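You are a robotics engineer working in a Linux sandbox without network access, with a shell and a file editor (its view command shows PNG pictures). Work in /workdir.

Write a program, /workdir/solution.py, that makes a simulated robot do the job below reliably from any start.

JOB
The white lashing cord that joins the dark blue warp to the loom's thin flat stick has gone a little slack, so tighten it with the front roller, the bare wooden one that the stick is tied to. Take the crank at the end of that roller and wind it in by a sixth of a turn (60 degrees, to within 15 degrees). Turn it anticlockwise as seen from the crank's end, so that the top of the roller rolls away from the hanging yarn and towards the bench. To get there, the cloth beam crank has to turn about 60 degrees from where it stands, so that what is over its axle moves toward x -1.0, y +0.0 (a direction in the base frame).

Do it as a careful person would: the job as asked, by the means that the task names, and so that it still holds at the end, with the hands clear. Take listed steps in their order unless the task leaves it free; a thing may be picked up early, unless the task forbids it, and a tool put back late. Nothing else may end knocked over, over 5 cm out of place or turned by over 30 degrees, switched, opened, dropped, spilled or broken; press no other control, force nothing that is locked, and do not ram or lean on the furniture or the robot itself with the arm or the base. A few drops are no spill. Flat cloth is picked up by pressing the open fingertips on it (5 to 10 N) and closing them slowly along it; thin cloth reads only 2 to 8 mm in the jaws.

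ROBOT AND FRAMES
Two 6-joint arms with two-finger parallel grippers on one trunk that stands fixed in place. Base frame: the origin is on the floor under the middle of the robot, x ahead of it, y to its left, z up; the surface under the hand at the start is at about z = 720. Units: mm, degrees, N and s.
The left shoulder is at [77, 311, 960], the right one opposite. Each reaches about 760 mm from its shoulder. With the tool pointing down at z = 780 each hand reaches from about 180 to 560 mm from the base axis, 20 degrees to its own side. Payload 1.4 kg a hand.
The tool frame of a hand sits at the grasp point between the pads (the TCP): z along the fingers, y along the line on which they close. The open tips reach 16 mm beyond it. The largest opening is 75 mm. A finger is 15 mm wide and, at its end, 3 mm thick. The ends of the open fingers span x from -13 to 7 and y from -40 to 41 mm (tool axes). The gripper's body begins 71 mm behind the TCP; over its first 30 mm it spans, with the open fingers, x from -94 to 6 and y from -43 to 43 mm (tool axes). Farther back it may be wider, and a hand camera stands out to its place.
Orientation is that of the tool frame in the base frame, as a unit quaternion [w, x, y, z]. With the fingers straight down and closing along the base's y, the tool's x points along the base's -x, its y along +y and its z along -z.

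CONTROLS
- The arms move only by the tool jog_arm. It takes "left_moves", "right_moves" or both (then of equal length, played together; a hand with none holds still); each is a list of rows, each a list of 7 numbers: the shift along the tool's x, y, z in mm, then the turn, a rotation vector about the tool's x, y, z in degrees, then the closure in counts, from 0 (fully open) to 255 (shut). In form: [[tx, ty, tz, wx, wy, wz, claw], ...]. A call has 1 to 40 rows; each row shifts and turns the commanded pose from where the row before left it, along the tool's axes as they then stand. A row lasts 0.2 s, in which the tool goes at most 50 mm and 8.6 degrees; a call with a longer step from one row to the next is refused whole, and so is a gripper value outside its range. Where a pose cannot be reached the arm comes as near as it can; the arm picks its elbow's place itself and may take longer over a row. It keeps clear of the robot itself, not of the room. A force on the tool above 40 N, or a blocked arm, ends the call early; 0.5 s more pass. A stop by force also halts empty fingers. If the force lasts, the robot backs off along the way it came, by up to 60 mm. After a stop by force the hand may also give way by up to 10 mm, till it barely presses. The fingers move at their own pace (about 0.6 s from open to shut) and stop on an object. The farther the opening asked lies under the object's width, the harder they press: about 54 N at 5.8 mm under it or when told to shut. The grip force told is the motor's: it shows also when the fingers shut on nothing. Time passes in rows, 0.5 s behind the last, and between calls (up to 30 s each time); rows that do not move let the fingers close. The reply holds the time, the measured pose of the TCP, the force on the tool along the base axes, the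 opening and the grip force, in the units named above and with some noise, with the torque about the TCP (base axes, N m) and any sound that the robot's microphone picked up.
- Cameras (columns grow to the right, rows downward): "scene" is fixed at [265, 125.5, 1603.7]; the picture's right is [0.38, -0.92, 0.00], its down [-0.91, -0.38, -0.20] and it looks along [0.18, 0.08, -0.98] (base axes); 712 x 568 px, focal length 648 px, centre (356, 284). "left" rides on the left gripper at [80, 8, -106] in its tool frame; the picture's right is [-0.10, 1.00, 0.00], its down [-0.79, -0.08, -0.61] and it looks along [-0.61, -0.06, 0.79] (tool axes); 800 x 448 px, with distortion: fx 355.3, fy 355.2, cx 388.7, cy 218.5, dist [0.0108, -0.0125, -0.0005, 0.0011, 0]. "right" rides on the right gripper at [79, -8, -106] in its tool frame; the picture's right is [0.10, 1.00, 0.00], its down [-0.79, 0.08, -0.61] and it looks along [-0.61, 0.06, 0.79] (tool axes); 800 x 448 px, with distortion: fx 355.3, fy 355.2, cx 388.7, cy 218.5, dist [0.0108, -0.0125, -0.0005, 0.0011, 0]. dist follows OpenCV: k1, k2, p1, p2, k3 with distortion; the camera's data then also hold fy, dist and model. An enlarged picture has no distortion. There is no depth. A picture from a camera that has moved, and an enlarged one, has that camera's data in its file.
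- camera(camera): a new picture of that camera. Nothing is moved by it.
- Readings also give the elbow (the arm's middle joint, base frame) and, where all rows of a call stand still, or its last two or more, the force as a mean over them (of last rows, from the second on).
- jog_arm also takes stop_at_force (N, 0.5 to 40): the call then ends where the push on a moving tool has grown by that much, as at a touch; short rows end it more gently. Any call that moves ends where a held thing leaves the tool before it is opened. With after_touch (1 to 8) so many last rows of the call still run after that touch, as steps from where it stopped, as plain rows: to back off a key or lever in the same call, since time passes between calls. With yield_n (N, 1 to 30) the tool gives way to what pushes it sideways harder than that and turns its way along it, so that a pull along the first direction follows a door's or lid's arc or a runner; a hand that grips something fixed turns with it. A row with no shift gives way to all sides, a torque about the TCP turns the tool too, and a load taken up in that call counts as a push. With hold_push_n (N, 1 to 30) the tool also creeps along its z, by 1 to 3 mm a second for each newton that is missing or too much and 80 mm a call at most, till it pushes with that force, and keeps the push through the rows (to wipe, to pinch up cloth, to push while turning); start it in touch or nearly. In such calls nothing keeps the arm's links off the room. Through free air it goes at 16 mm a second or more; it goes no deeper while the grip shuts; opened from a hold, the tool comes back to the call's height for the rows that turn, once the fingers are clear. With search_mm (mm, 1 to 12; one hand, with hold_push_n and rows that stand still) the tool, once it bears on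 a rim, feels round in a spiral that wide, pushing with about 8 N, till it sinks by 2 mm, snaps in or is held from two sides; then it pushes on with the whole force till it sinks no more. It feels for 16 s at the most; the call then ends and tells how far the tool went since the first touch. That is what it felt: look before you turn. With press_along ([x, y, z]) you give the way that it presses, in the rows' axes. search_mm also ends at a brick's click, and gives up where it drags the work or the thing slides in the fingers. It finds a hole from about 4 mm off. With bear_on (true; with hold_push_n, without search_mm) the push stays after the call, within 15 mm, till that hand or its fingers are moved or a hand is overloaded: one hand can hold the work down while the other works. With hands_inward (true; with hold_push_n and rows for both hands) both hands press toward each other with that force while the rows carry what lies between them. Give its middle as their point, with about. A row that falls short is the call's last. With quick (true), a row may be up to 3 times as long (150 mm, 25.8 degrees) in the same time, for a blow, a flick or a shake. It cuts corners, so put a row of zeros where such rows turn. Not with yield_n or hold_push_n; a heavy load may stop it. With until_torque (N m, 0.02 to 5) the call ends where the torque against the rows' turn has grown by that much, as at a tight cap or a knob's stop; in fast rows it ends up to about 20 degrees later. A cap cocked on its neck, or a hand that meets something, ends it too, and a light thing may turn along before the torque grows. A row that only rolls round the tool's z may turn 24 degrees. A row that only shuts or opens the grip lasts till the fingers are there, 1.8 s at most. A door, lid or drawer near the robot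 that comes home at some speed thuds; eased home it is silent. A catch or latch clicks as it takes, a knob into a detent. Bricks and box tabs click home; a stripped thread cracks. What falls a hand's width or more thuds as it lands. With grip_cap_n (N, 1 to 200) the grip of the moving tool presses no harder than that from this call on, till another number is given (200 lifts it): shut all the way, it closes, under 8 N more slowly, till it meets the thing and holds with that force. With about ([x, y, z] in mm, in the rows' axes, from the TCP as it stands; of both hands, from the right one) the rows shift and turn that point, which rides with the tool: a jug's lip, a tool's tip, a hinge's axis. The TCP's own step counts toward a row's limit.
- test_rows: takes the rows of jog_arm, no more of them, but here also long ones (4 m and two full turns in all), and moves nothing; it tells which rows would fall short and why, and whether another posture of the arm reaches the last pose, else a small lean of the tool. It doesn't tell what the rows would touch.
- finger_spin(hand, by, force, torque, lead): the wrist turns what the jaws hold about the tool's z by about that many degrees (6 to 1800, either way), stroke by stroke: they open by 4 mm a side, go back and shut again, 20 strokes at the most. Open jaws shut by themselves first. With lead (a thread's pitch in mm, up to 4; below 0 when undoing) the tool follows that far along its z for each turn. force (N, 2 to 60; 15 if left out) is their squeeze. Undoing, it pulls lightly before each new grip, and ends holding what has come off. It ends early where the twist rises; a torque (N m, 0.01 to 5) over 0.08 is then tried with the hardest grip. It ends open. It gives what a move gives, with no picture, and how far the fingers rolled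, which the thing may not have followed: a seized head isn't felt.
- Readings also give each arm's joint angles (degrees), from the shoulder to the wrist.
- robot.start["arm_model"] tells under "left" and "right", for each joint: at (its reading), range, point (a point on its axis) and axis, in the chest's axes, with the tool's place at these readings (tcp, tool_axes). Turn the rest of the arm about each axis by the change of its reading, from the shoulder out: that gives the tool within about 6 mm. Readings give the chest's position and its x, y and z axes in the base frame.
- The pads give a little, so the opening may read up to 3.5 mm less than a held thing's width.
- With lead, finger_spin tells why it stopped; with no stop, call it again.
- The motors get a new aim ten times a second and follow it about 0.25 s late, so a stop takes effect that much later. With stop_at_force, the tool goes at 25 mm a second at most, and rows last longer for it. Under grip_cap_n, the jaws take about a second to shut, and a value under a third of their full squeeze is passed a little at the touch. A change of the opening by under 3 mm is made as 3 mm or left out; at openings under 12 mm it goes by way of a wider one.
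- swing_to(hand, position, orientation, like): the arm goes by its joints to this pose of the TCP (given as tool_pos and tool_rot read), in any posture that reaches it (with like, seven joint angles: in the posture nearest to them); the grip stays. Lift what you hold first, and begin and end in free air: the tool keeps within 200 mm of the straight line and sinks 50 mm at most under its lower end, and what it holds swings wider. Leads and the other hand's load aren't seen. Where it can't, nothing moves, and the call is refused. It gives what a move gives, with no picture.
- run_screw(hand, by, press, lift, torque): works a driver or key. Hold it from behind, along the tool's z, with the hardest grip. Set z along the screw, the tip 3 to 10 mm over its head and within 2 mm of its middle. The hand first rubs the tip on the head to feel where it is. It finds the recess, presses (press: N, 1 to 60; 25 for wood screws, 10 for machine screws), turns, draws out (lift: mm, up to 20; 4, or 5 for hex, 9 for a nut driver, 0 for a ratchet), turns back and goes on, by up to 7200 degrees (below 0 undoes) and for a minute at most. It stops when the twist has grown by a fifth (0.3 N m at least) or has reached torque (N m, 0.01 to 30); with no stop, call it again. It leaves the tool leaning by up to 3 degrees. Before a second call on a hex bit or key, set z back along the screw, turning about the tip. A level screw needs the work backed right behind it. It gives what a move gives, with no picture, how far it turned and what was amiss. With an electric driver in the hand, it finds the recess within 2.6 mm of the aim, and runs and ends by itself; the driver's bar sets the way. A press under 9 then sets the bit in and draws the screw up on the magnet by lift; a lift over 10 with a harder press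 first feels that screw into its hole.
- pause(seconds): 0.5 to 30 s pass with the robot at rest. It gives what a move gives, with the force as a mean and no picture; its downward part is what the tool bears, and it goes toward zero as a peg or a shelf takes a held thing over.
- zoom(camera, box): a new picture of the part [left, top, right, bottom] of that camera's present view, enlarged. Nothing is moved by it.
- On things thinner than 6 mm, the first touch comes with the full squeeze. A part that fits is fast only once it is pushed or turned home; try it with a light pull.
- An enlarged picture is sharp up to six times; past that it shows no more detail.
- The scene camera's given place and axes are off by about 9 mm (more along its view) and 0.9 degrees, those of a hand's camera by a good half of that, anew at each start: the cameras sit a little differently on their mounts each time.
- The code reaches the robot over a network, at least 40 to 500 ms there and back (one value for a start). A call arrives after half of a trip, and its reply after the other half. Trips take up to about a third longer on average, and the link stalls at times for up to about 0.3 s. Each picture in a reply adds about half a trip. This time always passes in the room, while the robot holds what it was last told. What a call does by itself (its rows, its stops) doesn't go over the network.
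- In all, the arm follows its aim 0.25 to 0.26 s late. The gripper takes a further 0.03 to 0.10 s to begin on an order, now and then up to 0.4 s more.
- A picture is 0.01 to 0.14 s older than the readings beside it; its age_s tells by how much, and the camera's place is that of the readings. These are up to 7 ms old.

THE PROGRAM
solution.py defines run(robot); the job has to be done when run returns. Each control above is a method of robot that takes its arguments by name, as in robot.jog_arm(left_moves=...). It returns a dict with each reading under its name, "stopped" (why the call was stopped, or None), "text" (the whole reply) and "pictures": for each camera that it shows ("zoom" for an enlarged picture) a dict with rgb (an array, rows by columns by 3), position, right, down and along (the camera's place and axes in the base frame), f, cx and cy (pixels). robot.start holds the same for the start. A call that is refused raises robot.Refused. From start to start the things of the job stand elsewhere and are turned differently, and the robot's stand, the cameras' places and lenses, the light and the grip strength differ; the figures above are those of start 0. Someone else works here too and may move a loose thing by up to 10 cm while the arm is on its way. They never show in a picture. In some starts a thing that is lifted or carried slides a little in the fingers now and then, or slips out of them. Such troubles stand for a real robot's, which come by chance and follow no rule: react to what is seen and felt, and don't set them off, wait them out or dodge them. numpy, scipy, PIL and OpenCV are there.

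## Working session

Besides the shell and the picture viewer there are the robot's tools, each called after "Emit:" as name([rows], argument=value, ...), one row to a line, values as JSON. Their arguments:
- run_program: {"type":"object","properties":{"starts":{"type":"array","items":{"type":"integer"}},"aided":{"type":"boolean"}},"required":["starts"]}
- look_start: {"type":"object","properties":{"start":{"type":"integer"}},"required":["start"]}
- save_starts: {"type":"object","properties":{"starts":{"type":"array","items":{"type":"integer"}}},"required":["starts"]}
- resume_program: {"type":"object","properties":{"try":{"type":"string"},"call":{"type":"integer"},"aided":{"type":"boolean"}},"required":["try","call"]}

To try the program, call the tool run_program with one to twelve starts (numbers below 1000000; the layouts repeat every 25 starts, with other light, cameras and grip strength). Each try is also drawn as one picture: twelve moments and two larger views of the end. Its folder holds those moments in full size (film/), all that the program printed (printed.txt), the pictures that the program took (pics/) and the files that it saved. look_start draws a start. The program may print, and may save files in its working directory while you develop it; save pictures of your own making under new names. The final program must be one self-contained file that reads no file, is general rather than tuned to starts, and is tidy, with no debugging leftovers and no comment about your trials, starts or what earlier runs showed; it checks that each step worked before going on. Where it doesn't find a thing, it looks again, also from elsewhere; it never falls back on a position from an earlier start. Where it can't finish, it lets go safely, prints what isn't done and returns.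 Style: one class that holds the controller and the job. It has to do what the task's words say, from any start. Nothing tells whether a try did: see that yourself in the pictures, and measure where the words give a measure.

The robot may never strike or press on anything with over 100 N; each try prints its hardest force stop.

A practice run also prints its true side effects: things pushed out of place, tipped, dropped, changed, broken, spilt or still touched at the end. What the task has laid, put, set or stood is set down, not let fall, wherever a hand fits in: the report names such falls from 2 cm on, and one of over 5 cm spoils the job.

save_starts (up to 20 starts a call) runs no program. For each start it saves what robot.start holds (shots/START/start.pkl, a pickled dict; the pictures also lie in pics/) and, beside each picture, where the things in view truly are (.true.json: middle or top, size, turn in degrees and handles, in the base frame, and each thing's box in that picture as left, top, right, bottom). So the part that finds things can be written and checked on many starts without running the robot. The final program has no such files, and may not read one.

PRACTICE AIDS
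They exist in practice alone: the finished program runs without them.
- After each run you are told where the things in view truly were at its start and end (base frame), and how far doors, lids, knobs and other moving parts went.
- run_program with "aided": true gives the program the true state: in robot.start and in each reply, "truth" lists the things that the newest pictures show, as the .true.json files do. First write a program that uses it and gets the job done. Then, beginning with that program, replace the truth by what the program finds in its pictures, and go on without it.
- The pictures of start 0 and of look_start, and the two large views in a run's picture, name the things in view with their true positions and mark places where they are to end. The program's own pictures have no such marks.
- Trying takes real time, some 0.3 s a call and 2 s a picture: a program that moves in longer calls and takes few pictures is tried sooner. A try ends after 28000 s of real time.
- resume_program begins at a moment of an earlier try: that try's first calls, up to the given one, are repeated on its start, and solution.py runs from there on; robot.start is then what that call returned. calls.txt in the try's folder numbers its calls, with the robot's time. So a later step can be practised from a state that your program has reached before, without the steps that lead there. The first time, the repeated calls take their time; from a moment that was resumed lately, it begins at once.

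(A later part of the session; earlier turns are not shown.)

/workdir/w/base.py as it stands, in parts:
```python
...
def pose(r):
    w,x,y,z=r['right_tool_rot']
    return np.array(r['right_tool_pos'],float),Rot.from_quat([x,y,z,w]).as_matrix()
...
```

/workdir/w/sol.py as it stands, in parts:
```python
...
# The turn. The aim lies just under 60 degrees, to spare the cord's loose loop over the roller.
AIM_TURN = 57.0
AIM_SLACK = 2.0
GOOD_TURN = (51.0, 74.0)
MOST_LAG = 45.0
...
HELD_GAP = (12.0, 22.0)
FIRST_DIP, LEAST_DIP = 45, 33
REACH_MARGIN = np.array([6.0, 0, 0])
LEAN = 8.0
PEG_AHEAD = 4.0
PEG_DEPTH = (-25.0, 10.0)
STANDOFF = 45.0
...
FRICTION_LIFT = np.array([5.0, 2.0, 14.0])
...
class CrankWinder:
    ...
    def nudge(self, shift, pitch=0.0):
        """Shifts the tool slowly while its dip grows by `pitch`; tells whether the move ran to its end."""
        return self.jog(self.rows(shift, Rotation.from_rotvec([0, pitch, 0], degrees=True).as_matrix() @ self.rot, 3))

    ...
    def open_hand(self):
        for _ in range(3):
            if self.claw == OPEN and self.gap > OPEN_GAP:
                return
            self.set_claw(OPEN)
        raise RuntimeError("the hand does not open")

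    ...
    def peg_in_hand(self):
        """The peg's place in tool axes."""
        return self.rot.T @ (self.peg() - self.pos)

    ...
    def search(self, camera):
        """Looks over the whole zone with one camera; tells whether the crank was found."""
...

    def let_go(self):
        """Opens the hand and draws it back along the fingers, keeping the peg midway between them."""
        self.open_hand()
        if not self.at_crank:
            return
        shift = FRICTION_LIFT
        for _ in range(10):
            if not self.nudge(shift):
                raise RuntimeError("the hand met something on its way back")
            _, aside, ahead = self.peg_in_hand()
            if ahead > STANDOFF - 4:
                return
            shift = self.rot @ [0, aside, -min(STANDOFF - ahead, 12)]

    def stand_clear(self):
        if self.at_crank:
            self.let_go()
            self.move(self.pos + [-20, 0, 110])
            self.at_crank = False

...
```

```bash
cd /workdir && cut -c1-260 runs/012_start31/trace.txt | sed -n '/WOUND/,$p'
```

```text
WOUND 6.467252813572884 -40.2
LETGO
  jog 3 t 35.2 sum [0 0 0 0 0 0] pos [678.7 -23.5 657.2] dip 45.8 el 44.6 F [-5.9, -3.1, 2.8] gap 74.8 rel [  2.2   1.7 -10.3] now -40.2  
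  jog 5 t 36.9 sum [ 2.7 13.4 -6.2  0.   0.   0. ] pos [679.8 -23.5 660.1] dip 46.2 el 43.8 F [-9.7, -4.0, 5.0] gap 74.8 rel [ 2.  -1.2 -9. ] now -40.2  
  jog 5 t 38.5 sum [ -0.   -1.2 -12.    0.    0.    0. ] pos [669.8 -26.  663.2] dip 46.8 el 51.0 F [12.2, 5.5, -7.7] gap 74.8 rel [3.2 3.9 0.4] now -40.2  
  jog 5 t 40.2 sum [  0.    3.9 -12.    0.    0.    0. ] pos [664.  -27.4 674.4] dip 46.9 el 56.5 F [7.1, 3.5, -4.5] gap 74.8 rel [ 3.1  0.5 12.6] now -40.2  
  jog 5 t 41.9 sum [  0.    0.5 -12.    0.    0.    0. ] pos [655.8 -29.6 682.8] dip 47.0 el 62.1 F [9.1, 3.5, -5.1] gap 74.8 rel [ 3.7  0.8 24.5] now -40.2  
  jog 5 t 43.5 sum [ -0.    0.8 -12.    0.    0.    0. ] pos [649.  -32.1 691.5] dip 47.1 el 66.8 F [8.0, 4.1, -5.1] gap 74.8 rel [ 4.7 -0.1 35.8] now -40.2  
  jog 4 t 45.0 sum [ 0.  -0.1 -9.2  0.   0.   0. ] pos [642.3 -33.6 699.1] dip 47.1 el 70.6 F [5.6, 1.7, -3.7] gap 74.8 rel [ 4.8 -0.4 46. ] now -40.2  
  jog 7 t 47.0 sum [  44.5   38.5 -107.1   -2.1    0.3    0.8] pos [594.7  -1.2 810.9] dip 43.8 el 89.7 F [3.9, 0.9, -3.0] gap 74.8 rel [-45.1 -50.2 151.7] now -40.2  
FIT ok [696.6  16.8 682.6   2.9  -1.  234.6] [93. 82.] d [ 5.7  9.7 -0.3  0.2 -0.7 14. ] n 6 err [ 6.6 14.8 17.6  2.9 -1.   4.8] rel [-36.5 -46.8 163. ] cpu 0.2
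  jog 11 t 50.2 sum [-35.4 -44.9 118.6   1.1  -0.6  -0.4] pos [649.9 -16.  706. ] dip 44.0 el 68.1 F [-9.6, -4.1, 4.9] gap 74.8 rel [-4.2 -9.6 54.1] now -40.2  
  jog 2 t 51.3 sum [-4.2 -8.7  9.1  1.  -0.1 -0.1] pos [650.9 -19.4 692.3] dip 44.9 el 65.9 F [-10.8, -4.1, 5.3] gap 74.8 rel [ 0.9  0.3 44.4] now -40.2  
FIT ok [689.3   8.  682.6   2.7  -0.7 235.5] [100. 100.] d [-7.4 -8.8 -0.  -0.2  0.3  0.9] n 6 err [-0.7  6.  17.6  2.7 -0.7  5.7] rel [-7.3 -4.6 38.5] cpu 0.2
  jog 4 t 53.3 sum [-7.4 -4.6 20.4  0.1  0.3 -0.2] pos [664.7 -25.  675.4] dip 44.8 el 58.4 F [-6.9, -2.7, 4.4] gap 74.8 rel [ 1.  -2.5 17.7] now -40.2  
  jog 1 t 54.1 sum [ 1.1 -2.4 -0.3  0.2 -0.1  0.2] pos [663.9 -24.2 674.8] dip 45.0 el 58.3 F [-5.1, -1.0, 3.1] gap 74.8 rel [ 0.2 -1.4 17.7] now -40.2  
FIT ok [688.7   8.  682.1   2.8  -0.6 235.4] [100.  98.] d [-0.5 -0.  -0.5  0.1  0.1 -0.1] n 6 err [-1.3  6.  17.1  2.8 -0.6  5.6] rel [ 0.2 -2.1 17.7] cpu 0.2
  jog 3 t 55.8 sum [ 0.2 -2.1 13.7  0.  -0.1  0.1] pos [671.4 -22.2 662.1] dip 45.0 el 51.6 F [-8.8, -2.9, 5.4] gap 74.8 rel [0.2 1.6 3.3] now -40.2  
FIT ok [690.    7.1 682.7   2.8  -0.6 235.6] [100. 100.] d [ 1.2 -0.9  0.6  0.   0.   0.2] n 6 err [-0.   5.1 17.7  2.8 -0.6  5.8] rel [-0.7  2.9  3.7] cpu 0.2
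WIND
  jog 3 t 61.5 sum [0 0 0 0 0 0] pos [673.1 -21.2 664.3] dip 44.8 el 51.1 F [-4.4, -0.5, 1.6] gap 18.7 rel [-1.8  0.1  3.9] now -40.4  
  jog 3 t 62.9 sum [0.4 4.4 7.3 0.  0.  0. ] pos [678.5 -21.8 663.6] dip 46.1 el 45.4 F [-12.1, -5.6, 8.4] gap 18.8 rel [-0.5 -3.2 -0.2] now -36.6  
FIT ok [693.4   7.2 683.6   2.8  -0.5 238.3] [99. 98.] d [ 3.4  0.2  0.9  0.   0.1 -5.8] n 6 err [ 3.4  5.2 18.6  2.8 -0.5  4.9] rel [-0.8  0.1  2.7] cpu 0.2
  jog 3 t 64.7 sum [-1.4  4.5  7.   0.   0.   0. ] pos [686.5 -22.3 661.5] dip 45.6 el 39.6 F [-12.0, -4.0, 6.5] gap 18.6 rel [ 0.7 -4.1 -4.3] now -25.4  
FIT ok [696.2   6.7 685.2   2.9  -0.5 249.7] [98. 95.] d [ 2.8 -0.5  1.6  0.1 -0.  -2.4] n 6 err [ 6.2  4.7 20.2  2.9 -0.5  5.1] rel [-0.4  0.6  1. ] cpu 0.2
dip 43
  jog 3 t 67.1 sum [-1.4  4.8  5.7 -2.  -0.  -0.3] pos [694.7 -22.4 660.5] dip 43.9 el 34.5 F [-1.8, -0.6, 3.1] gap 18.4 rel [ 0.6 -4.4 -5.6] now -13.5  
FIT ok [698.2   6.3 686.5   3.1  -0.5 261.4] [96. 94.] d [ 1.9 -0.5  1.2  0.2  0.1 -2.5] n 6 err [ 8.2  4.3 21.5  3.1 -0.5  4.9] rel [-0.5  0.2 -0.8] cpu 0.2
  jog 2 t 69.0 sum [-0.6  3.4  1.8  0.   0.   0. ] pos [698.9 -22.7 660.7] dip 43.5 el 30.8 F [-13.6, -5.3, 8.0] gap 18.4 rel [ 0.3 -2.8 -3.6] now -8.8  
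FIT ok [699.6   6.3 687.7   3.1  -0.5 266.4] [95. 97.] d [ 1.4 -0.   1.2  0.  -0.1 -2.2] n 6 err [ 9.6  4.3 22.7  3.1 -0.5  5.2] rel [-0.   0.3 -1.8] cpu 0.2
  jog 1 t 70.4 sum [-0.5  1.9  0.6  0.   0.   0. ] pos [700.1 -22.6 661.3] dip 43.8 el 28.7 F [-12.6, -4.8, 7.7] gap 18.2 rel [-0.  -1.  -2.3] now -8.8  
FIT ok [701.2   6.1 688.3   3.2  -0.6 266.4] [96. 93.] d [ 1.6 -0.2  0.6  0.  -0.  -1.9] n 6 err [11.2  4.1 23.3  3.2 -0.6  5.2] rel [-0.3  0.4 -1.6] cpu 0.2
  jog 1 t 71.8 sum [-0.   1.5  0.9  0.   0.   0. ] pos [702.2 -22.7 662. ] dip 43.8 el 25.4 F [-6.8, -1.8, 4.8] gap 18.2 rel [-0.1 -1.5 -2.6] now -8.0  
FIT ok [702.4   6.  689.2   3.1  -0.5 267. ] [97. 97.] d [ 1.3 -0.   0.9 -0.   0.  -2.8] n 6 err [12.4  4.  24.2  3.1 -0.5  5. ] rel [-0.2  0.2 -2.1] cpu 0.2
dip 41
  jog 1 t 73.9 sum [-0.2  1.7  0.6 -2.  -0.  -0.3] pos [704.5 -22.1 660.8] dip 41.3 el 28.8 F [5.4, 1.7, -0.1] gap 18.1 rel [-0.5 -0.3 -4.6] now 1.3  
FIT ok [700.2   6.9 688.1   3.   -0.3 275.7] [95. 92.] d [-2.2  0.8 -1.1 -0.1  0.2  4.1] n 6 err [10.2  4.9 23.1  3.  -0.3  4.4] rel [ 0.   0.  -2.8] cpu 0.2
WOUND 61.639918893590476 1.3
LETGO
  jog 3 t 76.0 sum [0 0 0 0 0 0] pos [700.9 -23.2 654.5] dip 41.7 el 29.9 F [3.8, 1.1, -1.1] gap 74.9 rel [ 1.3  7.1 -4.1] now 1.7  
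  jog 5 t 77.6 sum [ 2.7 13.8 -5.3  0.   0.   0. ] pos [705.1 -22.2 665.8] dip 42.1 el 27.3 F [7.1, 2.9, -3.8] gap 74.9 rel [-0.2 -4.1  0.1] now 1.7  
  jog 5 t 79.3 sum [  0.   -4.1 -12.    0.    0.    0. ] pos [690.1 -25.1 661. ] dip 43.2 el 41.5 F [7.7, 2.7, -4.9] gap 74.9 rel [1.5 9.6 8.2] now 1.7  
  jog 6 t 81.2 sum [  0.    9.6 -12.    0.    0.    0. ] pos [687.5 -26.1 675.7] dip 43.3 el 46.9 F [7.7, 2.9, -4.7] gap 74.9 rel [ 1.   0.7 20.2] now 1.7  
  jog 5 t 82.8 sum [ -0.    0.7 -12.    0.    0.    0. ] pos [678.2 -28.3 684.4] dip 43.4 el 54.7 F [7.6, 3.2, -4.8] gap 74.9 rel [ 1.4  0.8 33.1] now 1.7  
  jog 4 t 84.3 sum [  0.    0.8 -11.9   0.    0.    0. ] pos [670.7 -30.2 693. ] dip 43.3 el 60.3 F [5.8, 2.6, -4.0] gap 74.9 rel [ 1.8 -0.3 44.6] now 1.7  
  jog 7 t 86.4 sum [  41.3   41.  -105.6   -2.3    0.3    0.3] pos [617.6  -5.9 799.1] dip 40.8 el 85.7 F [2.8, 0.3, -1.5] gap 74.9 rel [-37.6 -47.9 149.7] now 1.7  
FIT ok [695.7  16.  682.8   3.2  -0.7 275.9] [91. 96.] d [-4.5  9.1 -5.3  0.2 -0.4  0.2] n 6 err [ 5.7 14.  17.8  3.2 -0.7  4.2] rel [-28.5 -55.  150.9] cpu 0.2
The front roller is wound in by 62 degrees.
```

```bash
cd /workdir && python3 - <<'E'
import glob,cv2,re,numpy as np
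ims=[]
for r in sorted(glob.glob('runs/01[12]_*')):
    t=open(r+'/trace.txt').read()
    now=re.findall(r'now (-?[\d.]+)',t)[-1]
    im=cv2.imread(sorted(glob.glob(r+'/film/*'))[-1])[:, 70:570]
    im=cv2.resize(im,(400,320),interpolation=cv2.INTER_AREA)
    cv2.putText(im,r[5:]+' %.1f'%(float(now)+60),(5,20),0,.6,(0,255,255),2)
    ims.append((float(now),im))
ims=[i for _,i in sorted(ims,key=lambda a:a[0])]
cv2.imwrite('w/a.png',np.vstack([np.hstack(ims[i:i+4]) for i in range(0,16,4)]))
E
```

```text
(no output)
```

View /workdir/w/a.png

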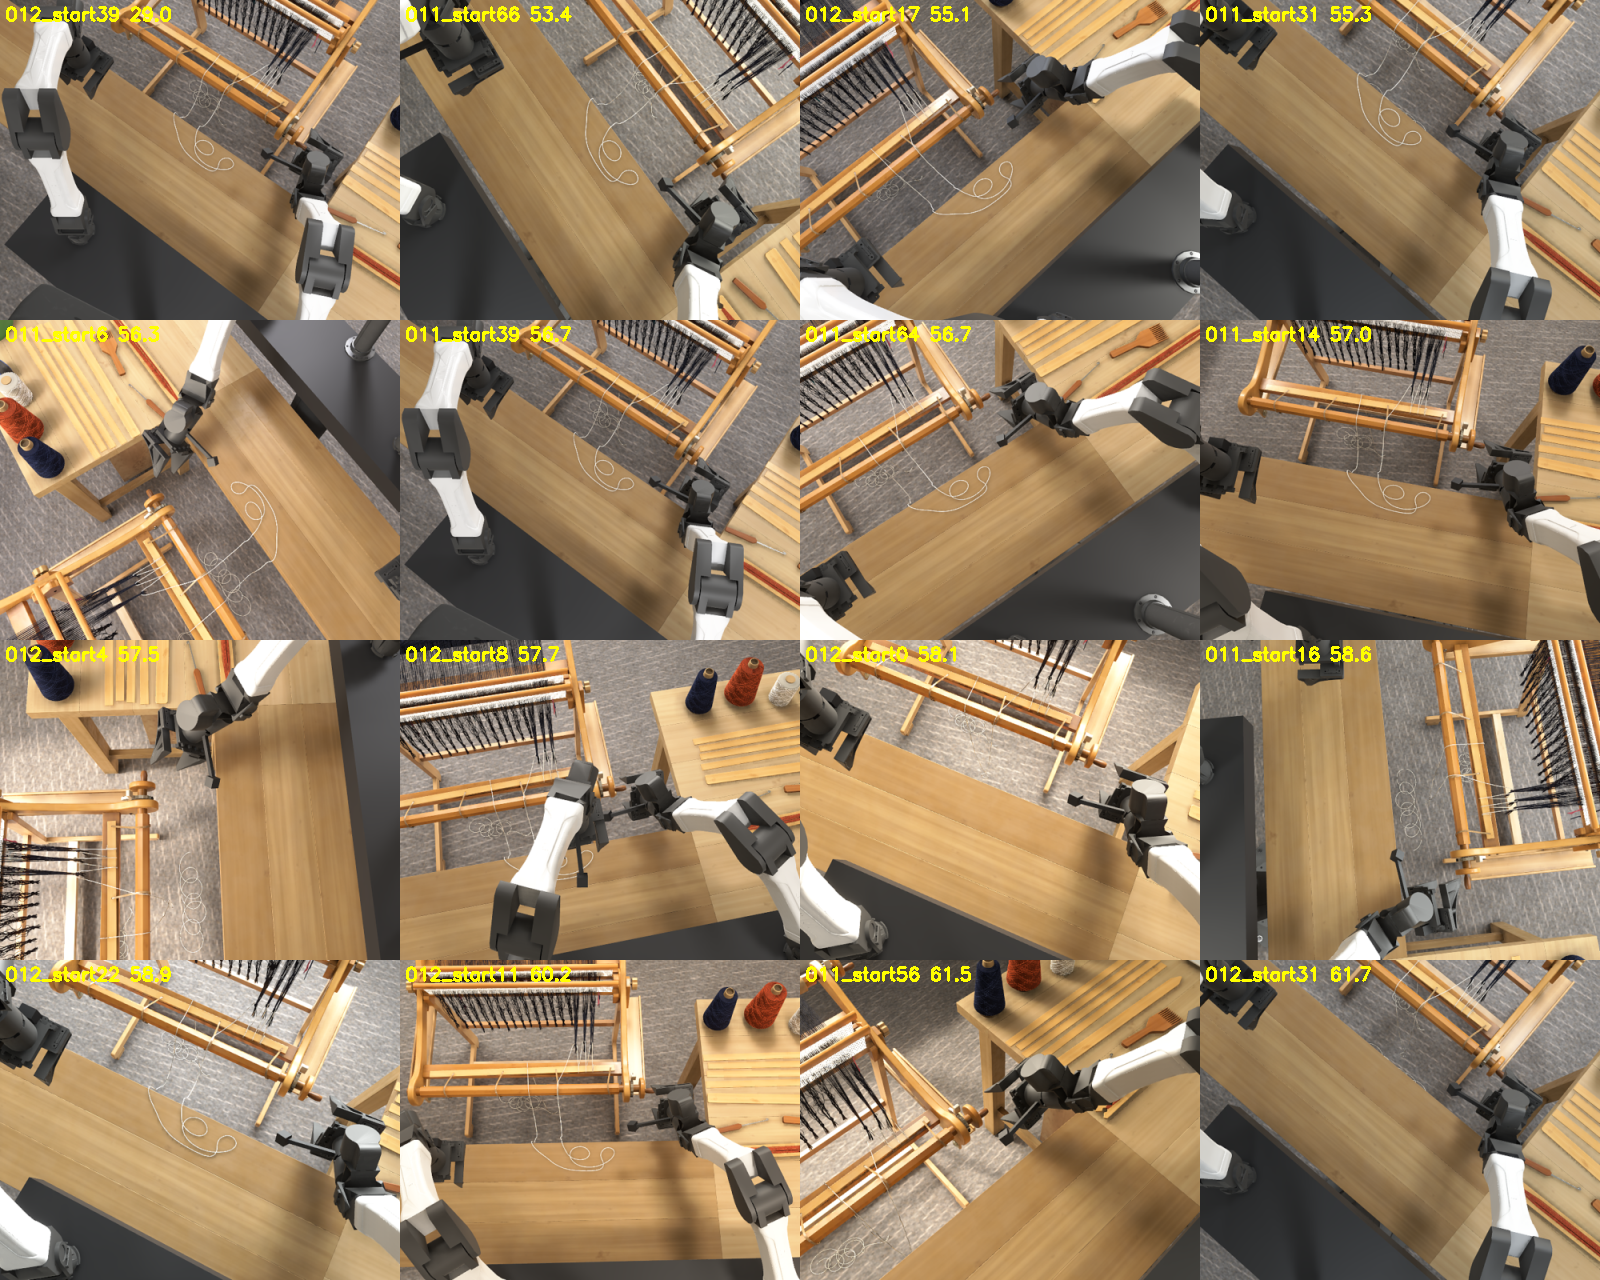

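```bash
cd /workdir && python3 - <<'E'
s=open('w/sol.py').read()
s=s.replace("AIM_TURN = 57.0","AIM_TURN = 55.0").replace("GOOD_TURN = (51.0, 74.0)","GOOD_TURN = (49.0, 73.0)")
s=s.replace("FIRST_DIP, LEAST_DIP = 45, 33","FIRST_DIP, LEAST_DIP = 45, 39")
s=s.replace("PEG_AHEAD = 4.0","PEG_AHEAD = 6.0")
s=s.replace("PEG_DEPTH = (-25.0, 10.0)","PEG_DEPTH = (-25.0, 13.0)")
old=s[s.index("    def let_go(self):"):s.index("    def stand_clear(self):")]
new='''    def let_go(self):
        """Opens the hand and draws it back along the fingers, lifting it by as much as it sinks."""
        self.open_hand()
        if not self.at_crank:
            return
        shift = FRICTION_LIFT
        for _ in range(10):
            if not self.nudge(shift):
                raise RuntimeError("the hand met something on its way back")
            _, sunk, ahead = self.peg_in_hand()
            if ahead > STANDOFF - 4:
                return
            shift = self.rot @ [0, np.clip(sunk, 0, 12), -min(STANDOFF - ahead, 12)]

'''
s=s.replace(old,new)
open('w/sol.py','w').write(s)
E
cat w/sol.py w/dbg.py > solution.py; python3 -c "import solution"
```

```text
(no output)
```

Emit:
run_program(starts=[50,51,52,53,54,55,57,58,59,60,61,39], aided=true)

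```text
start 50: the program ran to its end; ended at 51 s after 40 calls; force stops 0; side effects: none; picture: runs/013_start50/film.png
truly, at the start (base frame, mm): cloth beam crank middle [640.0, 372.0, 665.0], turned to -60.0 degrees (shut 0.0, open 360.0); threading hook middle [490.0, -339.0, 724.0], turned -78.0 degrees; apron tie middle [660.0, 477.0, 669.0]; apron tie middle [659.0, 640.0, 669.0]
truly, at the end (base frame, mm): cloth beam crank middle [640.0, 372.0, 665.0], turned to -4.3 degrees (shut 0.0, open 360.0); cloth beam pawl middle [671.0, 41.0, 694.0], turned to 6.2 degrees (shut 0.0, open 100.0); apron tie middle [662.0, 115.0, 666.0]; threading hook middle [490.0, -339.0, 724.0], turned -78.0 degrees; apron tie middle [661.0, 283.0, 666.0]; knot tail middle [799.0, 171.0, 629.0]; lashing cord middle [619.0, 278.0, 590.0]; knot tail middle [808.0, 193.0, 629.0]; knot tail middle [808.0, 224.0, 613.0]; cone of yarn middle [845.0, -298.0, 805.0], turned 70.0 degrees; apron tie middle [660.0, 470.0, 666.0]; apron tie middle [659.0, 632.0, 666.0]; marker thread middle [963.0, 143.0, 678.0]
truly, parts that move: cloth beam crank turns from 0 (shut) to 360 (open) degrees: -60 at the start, -60 to -4.3 on the way, -4.3 at the end; cloth beam pawl turns from 0 (shut) to 100 (open) degrees: 1.7 at the start, -0 to 6.2 on the way, 6.2 at the end
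The front roller is wound in by 55 degrees. fails 0 grips 1

start 51: the program ran to its end; ended at 44 s after 41 calls; force stops 0; side effects: none; picture: runs/013_start51/film.png
truly, at the start (base frame, mm): cloth beam crank middle [640.0, 372.0, 665.0], turned to -60.0 degrees (shut 0.0, open 360.0); threading hook middle [490.0, -353.0, 724.0], turned -78.0 degrees; apron tie middle [660.0, 477.0, 669.0]; apron tie middle [659.0, 640.0, 669.0]; long wound shuttle middle [415.0, -552.0, 727.0], turned -89.0 degrees
truly, at the end (base frame, mm): cloth beam crank middle [640.0, 372.0, 665.0], turned to -3.9 degrees (shut 0.0, open 360.0); cloth beam pawl middle [671.0, 41.0, 694.0], turned to 6.4 degrees (shut 0.0, open 100.0); apron tie middle [662.0, 115.0, 666.0]; threading hook middle [490.0, -353.0, 724.0], turned -78.0 degrees; apron tie middle [661.0, 283.0, 666.0]; knot tail middle [801.0, 171.0, 626.0]; lashing cord middle [619.0, 278.0, 589.0]; knot tail middle [809.0, 192.0, 628.0]; knot tail middle [808.0, 223.0, 613.0]; apron tie middle [659.0, 470.0, 666.0]; cone of yarn middle [845.0, -312.0, 805.0], turned 70.0 degrees; apron tie middle [658.0, 632.0, 666.0]; marker thread middle [963.0, 143.0, 678.0]
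truly, parts that move: cloth beam crank turns from 0 (shut) to 360 (open) degrees: -60 at the start, -60 to -3.9 on the way, -3.9 at the end; cloth beam pawl turns from 0 (shut) to 100 (open) degrees: 1.7 at the start, -0 to 6.4 on the way, 6.4 at the end
The front roller is wound in by 57 degrees. fails 0 grips 1

start 52: the program ran to its end; ended at 42 s after 41 calls; force stops 0; side effects: none; picture: runs/013_start52/film.png
truly, at the start (base frame, mm): cloth beam crank middle [640.0, 372.0, 665.0], turned to -60.0 degrees (shut 0.0, open 360.0); threading hook middle [490.0, -285.0, 724.0], turned -78.0 degrees; long wound shuttle middle [415.0, -484.0, 727.0], turned -89.0 degrees; pick-up stick middle [572.0, -470.0, 722.0], turned -92.0 degrees; weaving comb middle [496.0, -511.0, 725.0], turned -97.0 degrees
truly, at the end (base frame, mm): cloth beam crank middle [640.0, 372.0, 665.0], turned to -3.4 degrees (shut 0.0, open 360.0); cloth beam pawl middle [671.0, 41.0, 694.0], turned to 6.5 degrees (shut 0.0, open 100.0); apron tie middle [662.0, 115.0, 666.0]; threading hook middle [490.0, -285.0, 724.0], turned -78.0 degrees; apron tie middle [661.0, 283.0, 666.0]; knot tail middle [799.0, 171.0, 629.0]; lashing cord middle [619.0, 278.0, 590.0]; knot tail middle [808.0, 193.0, 630.0]; cone of yarn middle [845.0, -244.0, 805.0], turned 70.0 degrees; knot tail middle [808.0, 224.0, 613.0]; marker thread middle [963.0, 143.0, 678.0]
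truly, parts that move: cloth beam crank turns from 0 (shut) to 360 (open) degrees: -60 at the start, -60 to -3.4 on the way, -3.4 at the end; cloth beam pawl turns from 0 (shut) to 100 (open) degrees: 1.7 at the start, -0 to 6.5 on the way, 6.5 at the end
The front roller is wound in by 56 degrees. fails 0 grips 1

start 53: the program ran to its end; ended at 53 s after 41 calls; force stops 0; side effects: none; picture: runs/013_start53/film.png
truly, at the start (base frame, mm): cloth beam crank middle [640.0, 372.0, 665.0], turned to -60.0 degrees (shut 0.0, open 360.0); threading hook middle [490.0, -278.0, 724.0], turned -78.0 degrees; long wound shuttle middle [415.0, -477.0, 727.0], turned -89.0 degrees; pick-up stick middle [572.0, -463.0, 722.0], turned -92.0 degrees; weaving comb middle [496.0, -504.0, 725.0], turned -97.0 degrees; warp stick middle [628.0, -467.0, 721.0], turned -90.0 degrees
truly, at the end (base frame, mm): cloth beam crank middle [640.0, 372.0, 665.0], turned to -4.8 degrees (shut 0.0, open 360.0); cloth beam pawl middle [671.0, 41.0, 694.0], turned to 6.1 degrees (shut 0.0, open 100.0); apron tie middle [662.0, 115.0, 666.0]; threading hook middle [490.0, -278.0, 724.0], turned -78.0 degrees; apron tie middle [661.0, 283.0, 666.0]; knot tail middle [800.0, 171.0, 629.0]; lashing cord middle [619.0, 278.0, 590.0]; knot tail middle [808.0, 194.0, 629.0]; cone of yarn middle [845.0, -237.0, 805.0], turned 70.0 degrees; knot tail middle [808.0, 223.0, 613.0]; marker thread middle [963.0, 143.0, 678.0]
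truly, parts that move: cloth beam crank turns from 0 (shut) to 360 (open) degrees: -60 at the start, -60 to -4.8 on the way, -4.8 at the end; cloth beam pawl turns from 0 (shut) to 100 (open) degrees: 1.7 at the start, -0 to 6.1 on the way, 6.1 at the end
The front roller is wound in by 54 degrees. fails 0 grips 1

start 54: the program ran to its end; ended at 44 s after 37 calls; force stops 0; side effects: none; picture: runs/013_start54/film.png
truly, at the start (base frame, mm): cloth beam crank middle [640.0, 322.0, 665.0], turned to -60.0 degrees (shut 0.0, open 360.0); threading hook middle [490.0, -333.0, 724.0], turned -78.0 degrees; long wound shuttle middle [415.0, -532.0, 727.0], turned -89.0 degrees; apron tie middle [660.0, 427.0, 669.0]; apron tie middle [659.0, 590.0, 669.0]; cloth beam pawl middle [669.0, -9.0, 692.0], turned to 1.7 degrees (shut 0.0, open 100.0); pick-up stick middle [572.0, -518.0, 722.0], turned -92.0 degrees
truly, at the end (base frame, mm): cloth beam crank middle [640.0, 322.0, 665.0], turned to -6.3 degrees (shut 0.0, open 360.0); cloth beam pawl middle [671.0, -9.0, 693.0], turned to 5.6 degrees (shut 0.0, open 100.0); apron tie middle [662.0, 65.0, 666.0]; threading hook middle [490.0, -333.0, 724.0], turned -78.0 degrees; apron tie middle [661.0, 233.0, 666.0]; knot tail middle [801.0, 121.0, 626.0]; lashing cord middle [619.0, 228.0, 589.0]; knot tail middle [809.0, 142.0, 628.0]; cone of yarn middle [845.0, -292.0, 805.0], turned 70.0 degrees; knot tail middle [809.0, 173.0, 611.0]; apron tie middle [660.0, 420.0, 666.0]; apron tie middle [659.0, 582.0, 666.0]; marker thread middle [963.0, 93.0, 678.0]
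truly, parts that move: cloth beam crank turns from 0 (shut) to 360 (open) degrees: -60 at the start, -60 to -6.3 on the way, -6.3 at the end; cloth beam pawl turns from 0 (shut) to 100 (open) degrees: 1.7 at the start, -0 to 5.6 on the way, 5.6 at the end
The front roller is wound in by 54 degrees. fails 0 grips 1

start 55: the program ran to its end; ended at 42 s after 43 calls; force stops 0; side effects: none; picture: runs/013_start55/film.png
truly, at the start (base frame, mm): cloth beam crank middle [640.0, 322.0, 665.0], turned to -60.0 degrees (shut 0.0, open 360.0); threading hook middle [490.0, -411.0, 724.0], turned -78.0 degrees
truly, at the end (base frame, mm): cloth beam crank middle [640.0, 322.0, 665.0], turned to -5.4 degrees (shut 0.0, open 360.0); cloth beam pawl middle [671.0, -9.0, 694.0], turned to 5.9 degrees (shut 0.0, open 100.0); apron tie middle [662.0, 65.0, 666.0]; apron tie middle [661.0, 232.0, 666.0]; threading hook middle [490.0, -411.0, 724.0], turned -78.0 degrees; knot tail middle [800.0, 121.0, 628.0]; lashing cord middle [619.0, 228.0, 589.0]; knot tail middle [808.0, 144.0, 629.0]; knot tail middle [809.0, 173.0, 612.0]; cone of yarn middle [845.0, -370.0, 805.0], turned 70.0 degrees
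truly, parts that move: cloth beam crank turns from 0 (shut) to 360 (open) degrees: -60 at the start, -60 to -5.4 on the way, -5.4 at the end; cloth beam pawl turns from 0 (shut) to 100 (open) degrees: 1.7 at the start, 0.9 to 6.7 on the way, 5.9 at the end
The front roller is wound in by 54 degrees. fails 0 grips 1

start 57: the program ran to its end; ended at 47 s after 44 calls; force stops 0; side effects: none; picture: runs/013_start57/film.png
truly, at the start (base frame, mm): cloth beam crank middle [640.0, 372.0, 665.0], turned to -60.0 degrees (shut 0.0, open 360.0); threading hook middle [490.0, -356.0, 724.0], turned -78.0 degrees; apron tie middle [660.0, 477.0, 669.0]; cloth beam pawl middle [669.0, 41.0, 692.0], turned to 1.7 degrees (shut 0.0, open 100.0); apron tie middle [659.0, 640.0, 669.0]
truly, at the end (base frame, mm): cloth beam crank middle [640.0, 372.0, 665.0], turned to -3.8 degrees (shut 0.0, open 360.0); cloth beam pawl middle [671.0, 41.0, 694.0], turned to 6.4 degrees (shut 0.0, open 100.0); apron tie middle [662.0, 115.0, 666.0]; threading hook middle [490.0, -356.0, 724.0], turned -78.0 degrees; apron tie middle [661.0, 282.0, 666.0]; knot tail middle [799.0, 171.0, 629.0]; lashing cord middle [619.0, 278.0, 590.0]; knot tail middle [807.0, 193.0, 631.0]; knot tail middle [808.0, 223.0, 613.0]; apron tie middle [659.0, 470.0, 666.0]; cone of yarn middle [845.0, -315.0, 805.0], turned 70.0 degrees; apron tie middle [659.0, 632.0, 666.0]; marker thread middle [963.0, 143.0, 678.0]
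truly, parts that move: cloth beam crank turns from 0 (shut) to 360 (open) degrees: -60 at the start, -60 to -3.8 on the way, -3.8 at the end; cloth beam pawl turns from 0 (shut) to 100 (open) degrees: 1.7 at the start, -0 to 6.4 on the way, 6.4 at the end
The front roller is wound in by 55 degrees. fails 0 grips 1

start 58: the program ran to its end; ended at 49 s after 40 calls; force stops 0; side effects: none; picture: runs/013_start58/film.png
truly, at the start (base frame, mm): cloth beam crank middle [640.0, 372.0, 665.0], turned to -60.0 degrees (shut 0.0, open 360.0); threading hook middle [490.0, -357.0, 724.0], turned -78.0 degrees; apron tie middle [660.0, 477.0, 669.0]; apron tie middle [659.0, 640.0, 669.0]
truly, at the end (base frame, mm): cloth beam crank middle [640.0, 372.0, 665.0], turned to -4.6 degrees (shut 0.0, open 360.0); cloth beam pawl middle [671.0, 41.0, 694.0], turned to 6.1 degrees (shut 0.0, open 100.0); apron tie middle [662.0, 115.0, 666.0]; apron tie middle [661.0, 283.0, 666.0]; knot tail middle [800.0, 171.0, 628.0]; lashing cord middle [619.0, 279.0, 590.0]; knot tail middle [809.0, 193.0, 628.0]; knot tail middle [809.0, 226.0, 612.0]; cone of yarn middle [845.0, -316.0, 805.0], turned 70.0 degrees; apron tie middle [660.0, 470.0, 666.0]; apron tie middle [659.0, 632.0, 666.0]; marker thread middle [963.0, 143.0, 678.0]
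truly, parts that move: cloth beam crank turns from 0 (shut) to 360 (open) degrees: -60 at the start, -60.1 to -4.6 on the way, -4.6 at the end; cloth beam pawl turns from 0 (shut) to 100 (open) degrees: 1.7 at the start, -0 to 6.1 on the way, 6.1 at the end
The front roller is wound in by 54 degrees. fails 0 grips 1

start 59: the program ran to its end; ended at 45 s after 37 calls; force stops 0; side effects: none; picture: runs/013_start59/film.png
truly, at the start (base frame, mm): cloth beam crank middle [640.0, 372.0, 665.0], turned to -60.0 degrees (shut 0.0, open 360.0); threading hook middle [518.0, -321.0, 724.0], turned -78.0 degrees
truly, at the end (base frame, mm): cloth beam crank middle [640.0, 372.0, 665.0], turned to -5.9 degrees (shut 0.0, open 360.0); cloth beam pawl middle [671.0, 41.0, 694.0], turned to 5.8 degrees (shut 0.0, open 100.0); apron tie middle [662.0, 115.0, 666.0]; threading hook middle [518.0, -321.0, 724.0], turned -78.0 degrees; apron tie middle [661.0, 283.0, 666.0]; knot tail middle [801.0, 171.0, 626.0]; lashing cord middle [619.0, 278.0, 589.0]; knot tail middle [809.0, 193.0, 628.0]; knot tail middle [809.0, 222.0, 611.0]; cone of yarn middle [873.0, -280.0, 805.0], turned 70.0 degrees; marker thread middle [963.0, 143.0, 678.0]
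truly, parts that move: cloth beam crank turns from 0 (shut) to 360 (open) degrees: -60 at the start, -60 to -5.9 on the way, -5.9 at the end; cloth beam pawl turns from 0 (shut) to 100 (open) degrees: 1.7 at the start, -0 to 6 on the way, 5.8 at the end
The front roller is wound in by 53 degrees. fails 0 grips 1

start 60: the program ran to its end; ended at 36 s after 37 calls; force stops 0; side effects: none; picture: runs/013_start60/film.png
truly, at the start (base frame, mm): cloth beam crank middle [640.0, 322.0, 665.0], turned to -60.0 degrees (shut 0.0, open 360.0); threading hook middle [490.0, -341.0, 724.0], turned -78.0 degrees; apron tie middle [660.0, 427.0, 669.0]; long wound shuttle middle [415.0, -540.0, 727.0], turned -89.0 degrees; apron tie middle [659.0, 590.0, 669.0]
truly, at the end (base frame, mm): cloth beam crank middle [640.0, 322.0, 665.0], turned to -6.9 degrees (shut 0.0, open 360.0); cloth beam pawl middle [671.0, -9.0, 693.0], turned to 5.4 degrees (shut 0.0, open 100.0); apron tie middle [662.0, 65.0, 666.0]; threading hook middle [490.0, -341.0, 724.0], turned -78.0 degrees; apron tie middle [661.0, 233.0, 666.0]; knot tail middle [801.0, 121.0, 626.0]; lashing cord middle [619.0, 228.0, 589.0]; knot tail middle [809.0, 142.0, 628.0]; cone of yarn middle [845.0, -300.0, 805.0], turned 70.0 degrees; knot tail middle [809.0, 173.0, 612.0]; apron tie middle [660.0, 420.0, 666.0]; apron tie middle [659.0, 582.0, 666.0]
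truly, parts that move: cloth beam crank turns from 0 (shut) to 360 (open) degrees: -60 at the start, -60.1 to -6.9 on the way, -6.9 at the end; cloth beam pawl turns from 0 (shut) to 100 (open) degrees: 1.7 at the start, -0 to 6 on the way, 5.4 at the end
The front roller is wound in by 53 degrees. fails 0 grips 1

start 61: the program ran to its end; ended at 53 s after 46 calls; force stops 0; side effects: none; picture: runs/013_start61/film.png
truly, at the start (base frame, mm): cloth beam crank middle [690.0, 322.0, 665.0], turned to -60.0 degrees (shut 0.0, open 360.0); threading hook middle [540.0, -323.0, 724.0], turned -78.0 degrees; long wound shuttle middle [465.0, -522.0, 727.0], turned -89.0 degrees
truly, at the end (base frame, mm): cloth beam crank middle [690.0, 322.0, 665.0], turned to -5.4 degrees (shut 0.0, open 360.0); cloth beam pawl middle [721.0, -9.0, 694.0], turned to 5.9 degrees (shut 0.0, open 100.0); apron tie middle [712.0, 65.0, 666.0]; apron tie middle [711.0, 233.0, 666.0]; lashing cord middle [669.0, 228.0, 589.0]; knot tail middle [850.0, 121.0, 627.0]; knot tail middle [859.0, 142.0, 628.0]; cone of yarn middle [895.0, -282.0, 805.0], turned 70.0 degrees; knot tail middle [859.0, 173.0, 611.0]
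truly, parts that move: cloth beam crank turns from 0 (shut) to 360 (open) degrees: -60 at the start, -60.1 to -5.4 on the way, -5.4 at the end; cloth beam pawl turns from 0 (shut) to 100 (open) degrees: 1.7 at the start, 0.3 to 6 on the way, 5.9 at the end
The front roller is wound in by 55 degrees. fails 2 grips 1

start 39: the program ran to its end; ended at 51 s after 37 calls; force stops 0; side effects: none; picture: runs/013_start39/film.png
truly, at the start (base frame, mm): cloth beam crank middle [690.0, 372.0, 665.0], turned to -60.0 degrees (shut 0.0, open 360.0); threading hook middle [540.0, -268.0, 724.0], turned -78.0 degrees; long wound shuttle middle [465.0, -467.0, 727.0], turned -89.0 degrees
truly, at the end (base frame, mm): cloth beam crank middle [690.0, 372.0, 665.0], turned to -6.1 degrees (shut 0.0, open 360.0); cloth beam pawl middle [721.0, 41.0, 693.0], turned to 5.7 degrees (shut 0.0, open 100.0); apron tie middle [712.0, 115.0, 666.0]; threading hook middle [540.0, -268.0, 724.0], turned -78.0 degrees; apron tie middle [711.0, 283.0, 666.0]; knot tail middle [851.0, 171.0, 626.0]; lashing cord middle [669.0, 278.0, 589.0]; knot tail middle [859.0, 193.0, 628.0]; cone of yarn middle [895.0, -227.0, 805.0], turned 70.0 degrees; knot tail middle [859.0, 223.0, 612.0]; pick-up stick middle [622.0, -453.0, 722.0], turned -92.0 degrees
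truly, parts that move: cloth beam crank turns from 0 (shut) to 360 (open) degrees: -60 at the start, -60 to -6.1 on the way, -6.1 at the end; cloth beam pawl turns from 0 (shut) to 100 (open) degrees: 1.7 at the start, 1.7 to 7 on the way, 5.7 at the end
The front roller is wound in by 54 degrees. fails 0 grips 1
```

```bash
cd /workdir && cut -c1-260 runs/013_start61/trace.txt | head -24; cat > w/stat.py <<'E'
import sys,glob,re,numpy as np
np.set_printoptions(precision=1,suppress=True,linewidth=200)
def arr(s): return np.array([float(x) for x in s.replace(',',' ').split()])
for r in sorted(sum((glob.glob(a) for a in sys.argv[1:]),[])):
    L=open(r+'/trace.txt').read().splitlines()
    err=None;clear=[];els=[];rely=[];errs=[];sh=[];stage=0;cal=[];dips=[];relx=[];scene=None
    for l in L:
        if l.startswith('calibrate'): cal.append(l[10:])
        if l.startswith('WIND'): stage=1
        if l.startswith('LETGO'): stage=2
        if l.startswith('FIT ok'):
            p=arr(re.search(r'ok \[([^]]*)\]',l)[1]);e=arr(re.search(r'err \[([^]]*)\]',l)[1])
            if scene is None: scene=e;continue
            err=e;pose=p;errs.append(e[5]);sh.append(arr(re.findall(r'\[([^]]*)\]',l)[1]))
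        if l.startswith('  jog') and err is not None:
            pos=arr(re.search(r'pos \[([^]]*)\]',l)[1]);d=np.radians(float(re.search(r'dip (\S+)',l)[1])+np.median(errs))
            true=pose[:3]-err[:3];t=pos-err[:3]
            clear.append((t[0]-(true[0]-185))*np.sin(d)-(720-t[2])*np.cos(d)-33.3);els.append(float(re.search(r' el (\S+)',l)[1]))
            rel=arr(re.search(r'rel \[([^]]*)\]',l)[1]);dips.append(float(re.search(r'dip (\S+)',l)[1]))
            if rel[2]<25: rely.append(rel[1]);relx.append(rel[0])
    print(r[5:].ljust(13),'scene',scene[[0,1,2,5]],'pitch %.1f (%.1f..%.1f)'%(np.median(errs),min(errs),max(errs)),'clear %.0f'%min(clear),'el %.0f'%min(els),'dip %.0f'%min(dips),'rely %.0f..%.0f'%(min(rely),max(rely)),'relx %.0f..%.0f'%(min(relx),max(relx)),'share',np.min(sh,0),cal)
E
mv w/stat.py w/stats_.py; python3 w/stats_.py 'runs/013_*' 'runs/012_start39' 'runs/011_*'
```

```text
calibrate True [ 8.5 -1.2 -1.8]
FIT ok [685.2 -53.1 663.6   0.    1.5 209.7] [ 98. 100.] d [  2.5  -0.9  -7.1   0.    1.5 -15.3] n 6 err [-4.8 -5.1 -1.4  0.   1.5 -0.3] rel [-337.6  138.   322.3] cpu 0.5
  jog 18 t 6.5 sum [-76.7 164.  273.8 -40.4 -29.   81.3] pos [581.8 -67.3 794.4] dip 45.2 el 102.2 F [-3.0, -2.2, 0.9] gap 75.0 rel [-39.7 -41.4 155.9] now -60.0  
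FIT ok [695.5 -38.6 664.7   5.   -2.6 211.9] [87. 77.] d [10.3 14.5  1.   5.  -4.1  2.3] n 6 err [ 5.5  9.4 -0.3  5.  -2.6  1.9] rel [-23.8 -37.  166. ] cpu 0.2
  jog 11 t 9.8 sum [-23.4 -37.3 121.   -0.2  -0.2  -0.1] pos [645.7 -69.5 686.3] dip 44.4 el 76.4 F [-9.2, -2.7, 5.4] gap 75.0 rel [-4.  -6.6 45.8] now -60.0  
  jog 1 t 10.7 sum [-4.  -6.2  0.8  0.6  0.1 -0.3] pos [645.6 -72.  683.6] dip 44.6 el 76.3 F [0.7, 0.8, 2.0] gap 75.0 rel [-1.1 -4.6 44.4] now -60.0  
FIT ok [695.8 -51.  667.7   6.   -1.6 209.6] [96. 94.] d [  0.3 -12.3   3.1   0.9   1.   -2.3] n 6 err [ 5.8 -3.   2.7  6.  -1.6 -0.4] rel [-13.2  -2.   40.5] cpu 0.1
  jog 5 t 13.0 sum [-13.3  -1.8  22.5   0.4   0.1   0.2] pos [660.  -81.9 661.6] dip 45.1 el 68.4 F [-8.3, -2.0, 5.2] gap 75.0 rel [-0.   3.8 16.3] now -60.0  
  jog 1 t 14.0 sum [ 0.   3.7 -1.7 -0.1 -0.1  0.3] pos [660.5 -83.2 661.6] dip 45.2 el 68.4 F [-7.1, -1.8, 3.5] gap 75.0 rel [ 1.4  3.5 16.2] now -60.0  
FIT ok [696.5 -53.4 669.9   5.5  -1.9 210.1] [99. 98.] d [ 0.7 -2.5  2.2 -0.4 -0.3  0.5] n 6 err [ 6.5 -5.4  4.9  5.5 -1.9  0.1] rel [-0.9  5.5 14.8] cpu 0.1
  jog 2 t 15.5 sum [-0.9  5.5  8.8 -0.2 -0.   0. ] pos [671.7 -83.2 664.2] dip 44.7 el 64.1 F [-6.9, -1.5, 4.2] gap 75.0 rel [-0.  -4.4  8.7] now -60.0  
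  jog 1 t 16.4 sum [-0.  -4.3  2.7  0.3  0.1 -0.2] pos [669.1 -83.9 657.2] dip 45.3 el 63.8 F [-0.2, 0.6, 0.2] gap 75.0 rel [1.1 2.5 5.8] now -60.0  
FIT ok [696.1 -53.7 669.6   5.6  -1.9 210.1] [ 98. 100.] d [-0.5 -0.3 -0.3  0.   0.   0. ] n 6 err [ 6.1 -5.7  4.6  5.6 -1.9  0.1] rel [0.8 2.  5.6] cpu 0.2
WIND
  jog 3 t 21.9 sum [0 0 0 0 0 0] pos [670.4 -83.  658. ] dip 45.0 el 63.5 F [-8.1, -1.3, 3.7] gap 18.8 rel [-0.   0.5  5.2] now -60.1  
  jog 3 t 23.4 sum [0.4 0.7 8.2 0.  0.  0. ] pos [674.1 -83.2 653.2] dip 46.0 el 59.8 F [-13.0, -4.6, 8.2] gap 18.8 rel [ 1.   1.2 -0.8] now -50.0  
FIT ok [696.  -53.7 669.5   5.6  -2.  220.4] [97. 98.] d [-0.   0.1 -0.1  0.1 -0.1 -0.2] n 6 err [ 6.  -5.7  4.5  5.6 -2.   0.4] rel [0.8 0.4 3.5] cpu 0.2
  jog 3 t 25.9 sum [-1.3  0.5  8.   0.   0.   0. ] pos [681.5 -83.5 646.5] dip 46.1 el 54.6 F [-13.1, -3.3, 7.4] gap 18.4 rel [ 2.5 -0.3 -6.3] now -32.7  
FIT ok [695.9 -54.3 670.    5.7  -2.1 237.8] [100.  92.] d [-0.1 -0.6  0.5  0.  -0.1  0.3] n 6 err [ 5.9 -6.3  5.   5.7 -2.1  0.4] rel [1.2 0.6 0.3] cpu 0.2
  jog 3 t 28.7 sum [-1.6  1.9  7.7  0.   0.   0. ] pos [688.6 -83.3 643. ] dip 45.9 el 49.4 F [2.5, 1.2, 0.4] gap 18.2 rel [ 2.  -2.  -7.1] now -18.2  
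FIT ok [695.5 -54.  670.4   5.7  -2.1 252.5] [ 99. 100.] d [-0.4  0.3  0.4  0.1 -0.1  0.9] n 6 err [ 5.5 -6.   5.4  5.7 -2.1  0.6] rel [ 1.7  0.1 -1.9] cpu 0.2
  jog 2 t 31.0 sum [-0.5  2.3  3.6  0.   0.   0. ] pos [691.4 -83.8 641.5] dip 46.3 el 46.9 F [-10.5, -3.0, 7.5] gap 18.1 rel [ 2.6 -0.9 -4.9] now -13.0  
FIT ok [695.3 -53.6 669.8   5.7  -2.  256.6] [ 99. 100.] d [-0.2  0.4 -0.6 -0.   0.2 -1.5] n 6 err [ 5.3 -5.6  4.8  5.7 -2.  -0.4] rel [ 2.7 -0.5 -3. ] cpu 0.2
  jog 1 t 33.0 sum [-0.9  1.   2.6  0.   0.   0. ] pos [694.9 -83.5 640.6] dip 46.0 el 44.4 F [-0.4, -1.3, 1.0] gap 18.1 rel [ 2.8 -2.4 -6.1] now -5.8  
011_start14   scene [ 0.   3.4 -1.6 -0.1] pitch -1.9 (-2.9..-0.9) clear 5 el 32 dip 36 rely -2..7 relx -0..3 share [88. 98.] ['True [ 1.4 -1.4  2.4]']
011_start16   scene [-16.5  10.   -4.4  -0.9] pitch 0.1 (-0.6..0.9) clear 26 el 32 dip 40 rely -2..9 relx -0..4 share [93. 95.] ['True [-8.4 -1.   5.3]']
011_start31   scene [13.3 14.8 -6.2 -0.5] pitch 4.8 (3.5..5.8) clear 42 el 30 dip 40 rely -5..8 relx -2..5 share [88. 97.] ['True [-1.7 -0.1  2.1]']
011_start39   scene [-18.3   1.1 -15.   -0.9] pitch -2.0 (-5.4..-0.3) clear -5 el 31 dip 34 rely -3..12 relx -0..4 share [86. 86.] ['True [1.7 4.9 0.4]']
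011_start56   scene [-1.5  3.5 -2.3 -0.2] pitch 4.6 (3.5..5.2) clear 38 el 31 dip 38 rely -5..4 relx -0..3 share [97. 74.] ['True [-8.6  4.2  0.5]']
011_start6    scene [ 2.8 -4.3 -4.5  0.6] pitch 4.1 (3.7..6.5) clear 34 el 24 dip 40 rely -9..15 relx -2..3 share [88. 92.] ['True [-4.3  1.9 10.4]']
011_start64   scene [24.4  7.4 -5.6  1.4] pitch -1.2 (-1.9..0.3) clear 10 el 31 dip 36 rely -3..5 relx -2..4 share [87. 96.] ['True [-2.1  5.4  4.2]']
011_start66   scene [  6.   11.7   4.5 -15.7] pitch -0.4 (-4.3..0.5) clear 25 el 35 dip 40 rely -5..7 relx -1..3 share [90. 95.] ['True [2.8 0.7 0.5]']
012_start39   scene [-12.1 -12.4 -32.3   2.5] pitch -1.6 (-4.6..0.7) clear -4 el 37 dip 26 rely -11..9 relx -3..4 share [92. 85.] ['True [1.7 4.9 0.4]']
013_start39   scene [-18.3   1.1 -15.   -0.9] pitch -2.0 (-5.0..-1.0) clear 16 el 31 dip 40 rely -3..9 relx -1..3 share [90. 92.] ['True [1.7 4.9 0.4]']
013_start50   scene [ -3.2 -12.1 -14.1  -1.3] pitch 2.4 (1.7..4.1) clear 43 el 64 dip 44 rely -2..4 relx -2..3 share [89. 86.] ['True [ 4.5 -0.7  1.1]']
013_start51   scene [21.8  2.  19.6 -3. ] pitch -0.5 (-0.9..4.6) clear 34 el 60 dip 44 rely -5..4 relx -2..5 share [96. 94.] ['True [-3.7 -0.2  4.9]']
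013_start52   scene [-0.   0.5 10.9 -0.9] pitch 1.3 (0.4..2.6) clear 39 el 62 dip 44 rely -5..5 relx -1..3 share [94. 95.] ['True [-0.3  4.8 -1.7]']
013_start53   scene [16.   1.5 11.9 -2.3] pitch 0.3 (-0.9..5.8) clear 36 el 62 dip 44 rely -5..4 relx -1..6 share [97. 73.] ['True [  3.7   1.6 -10.1]']
013_start54   scene [-3.8 12.9  3.7  0. ] pitch 3.0 (2.2..4.3) clear 44 el 74 dip 44 rely -5..4 relx -2..3 share [88. 97.] ['True [ 4.9 -3.5 -0.9]']
013_start55   scene [  3.2   9.1 -12.3 -13.4] pitch 5.8 (4.8..8.2) clear 50 el 73 dip 44 rely -2..2 relx -1..2 share [91. 95.] ['True [-0.3  3.  -1.3]']
013_start57   scene [ 4.   8.8  1.  -0.4] pitch 4.5 (3.8..6.2) clear 44 el 64 dip 44 rely -5..4 relx -1..2 share [93. 96.] ['True [-0.7  6.1  0.4]']
013_start58   scene [ 13.9 -15.5  -0.3 -43.5] pitch 2.5 (1.9..5.0) clear 45 el 63 dip 44 rely -3..4 relx -1..4 share [91. 91.] ['True [2.9 1.3 2.3]']
013_start59   scene [  4.5   4.1   2.5 -14.6] pitch 2.5 (0.7..3.7) clear 39 el 65 dip 44 rely -5..5 relx -1..4 share [92. 74.] ['True [-1.2 -3.8  2.5]']
013_start60   scene [  5.7  17.9 -25.3  -0.3] pitch 2.0 (1.6..3.6) clear 41 el 73 dip 44 rely -6..3 relx -3..2 share [92. 90.] ['True [ 0.2 -3.2 -0.8]']
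013_start61   scene [-4.8 -5.1 -1.4 -0.3] pitch 0.2 (-0.5..1.9) clear 31 el 44 dip 44 rely -4..4 relx -0..4 share [76. 72.] ['True [ 8.5 -1.2 -1.8]']
```

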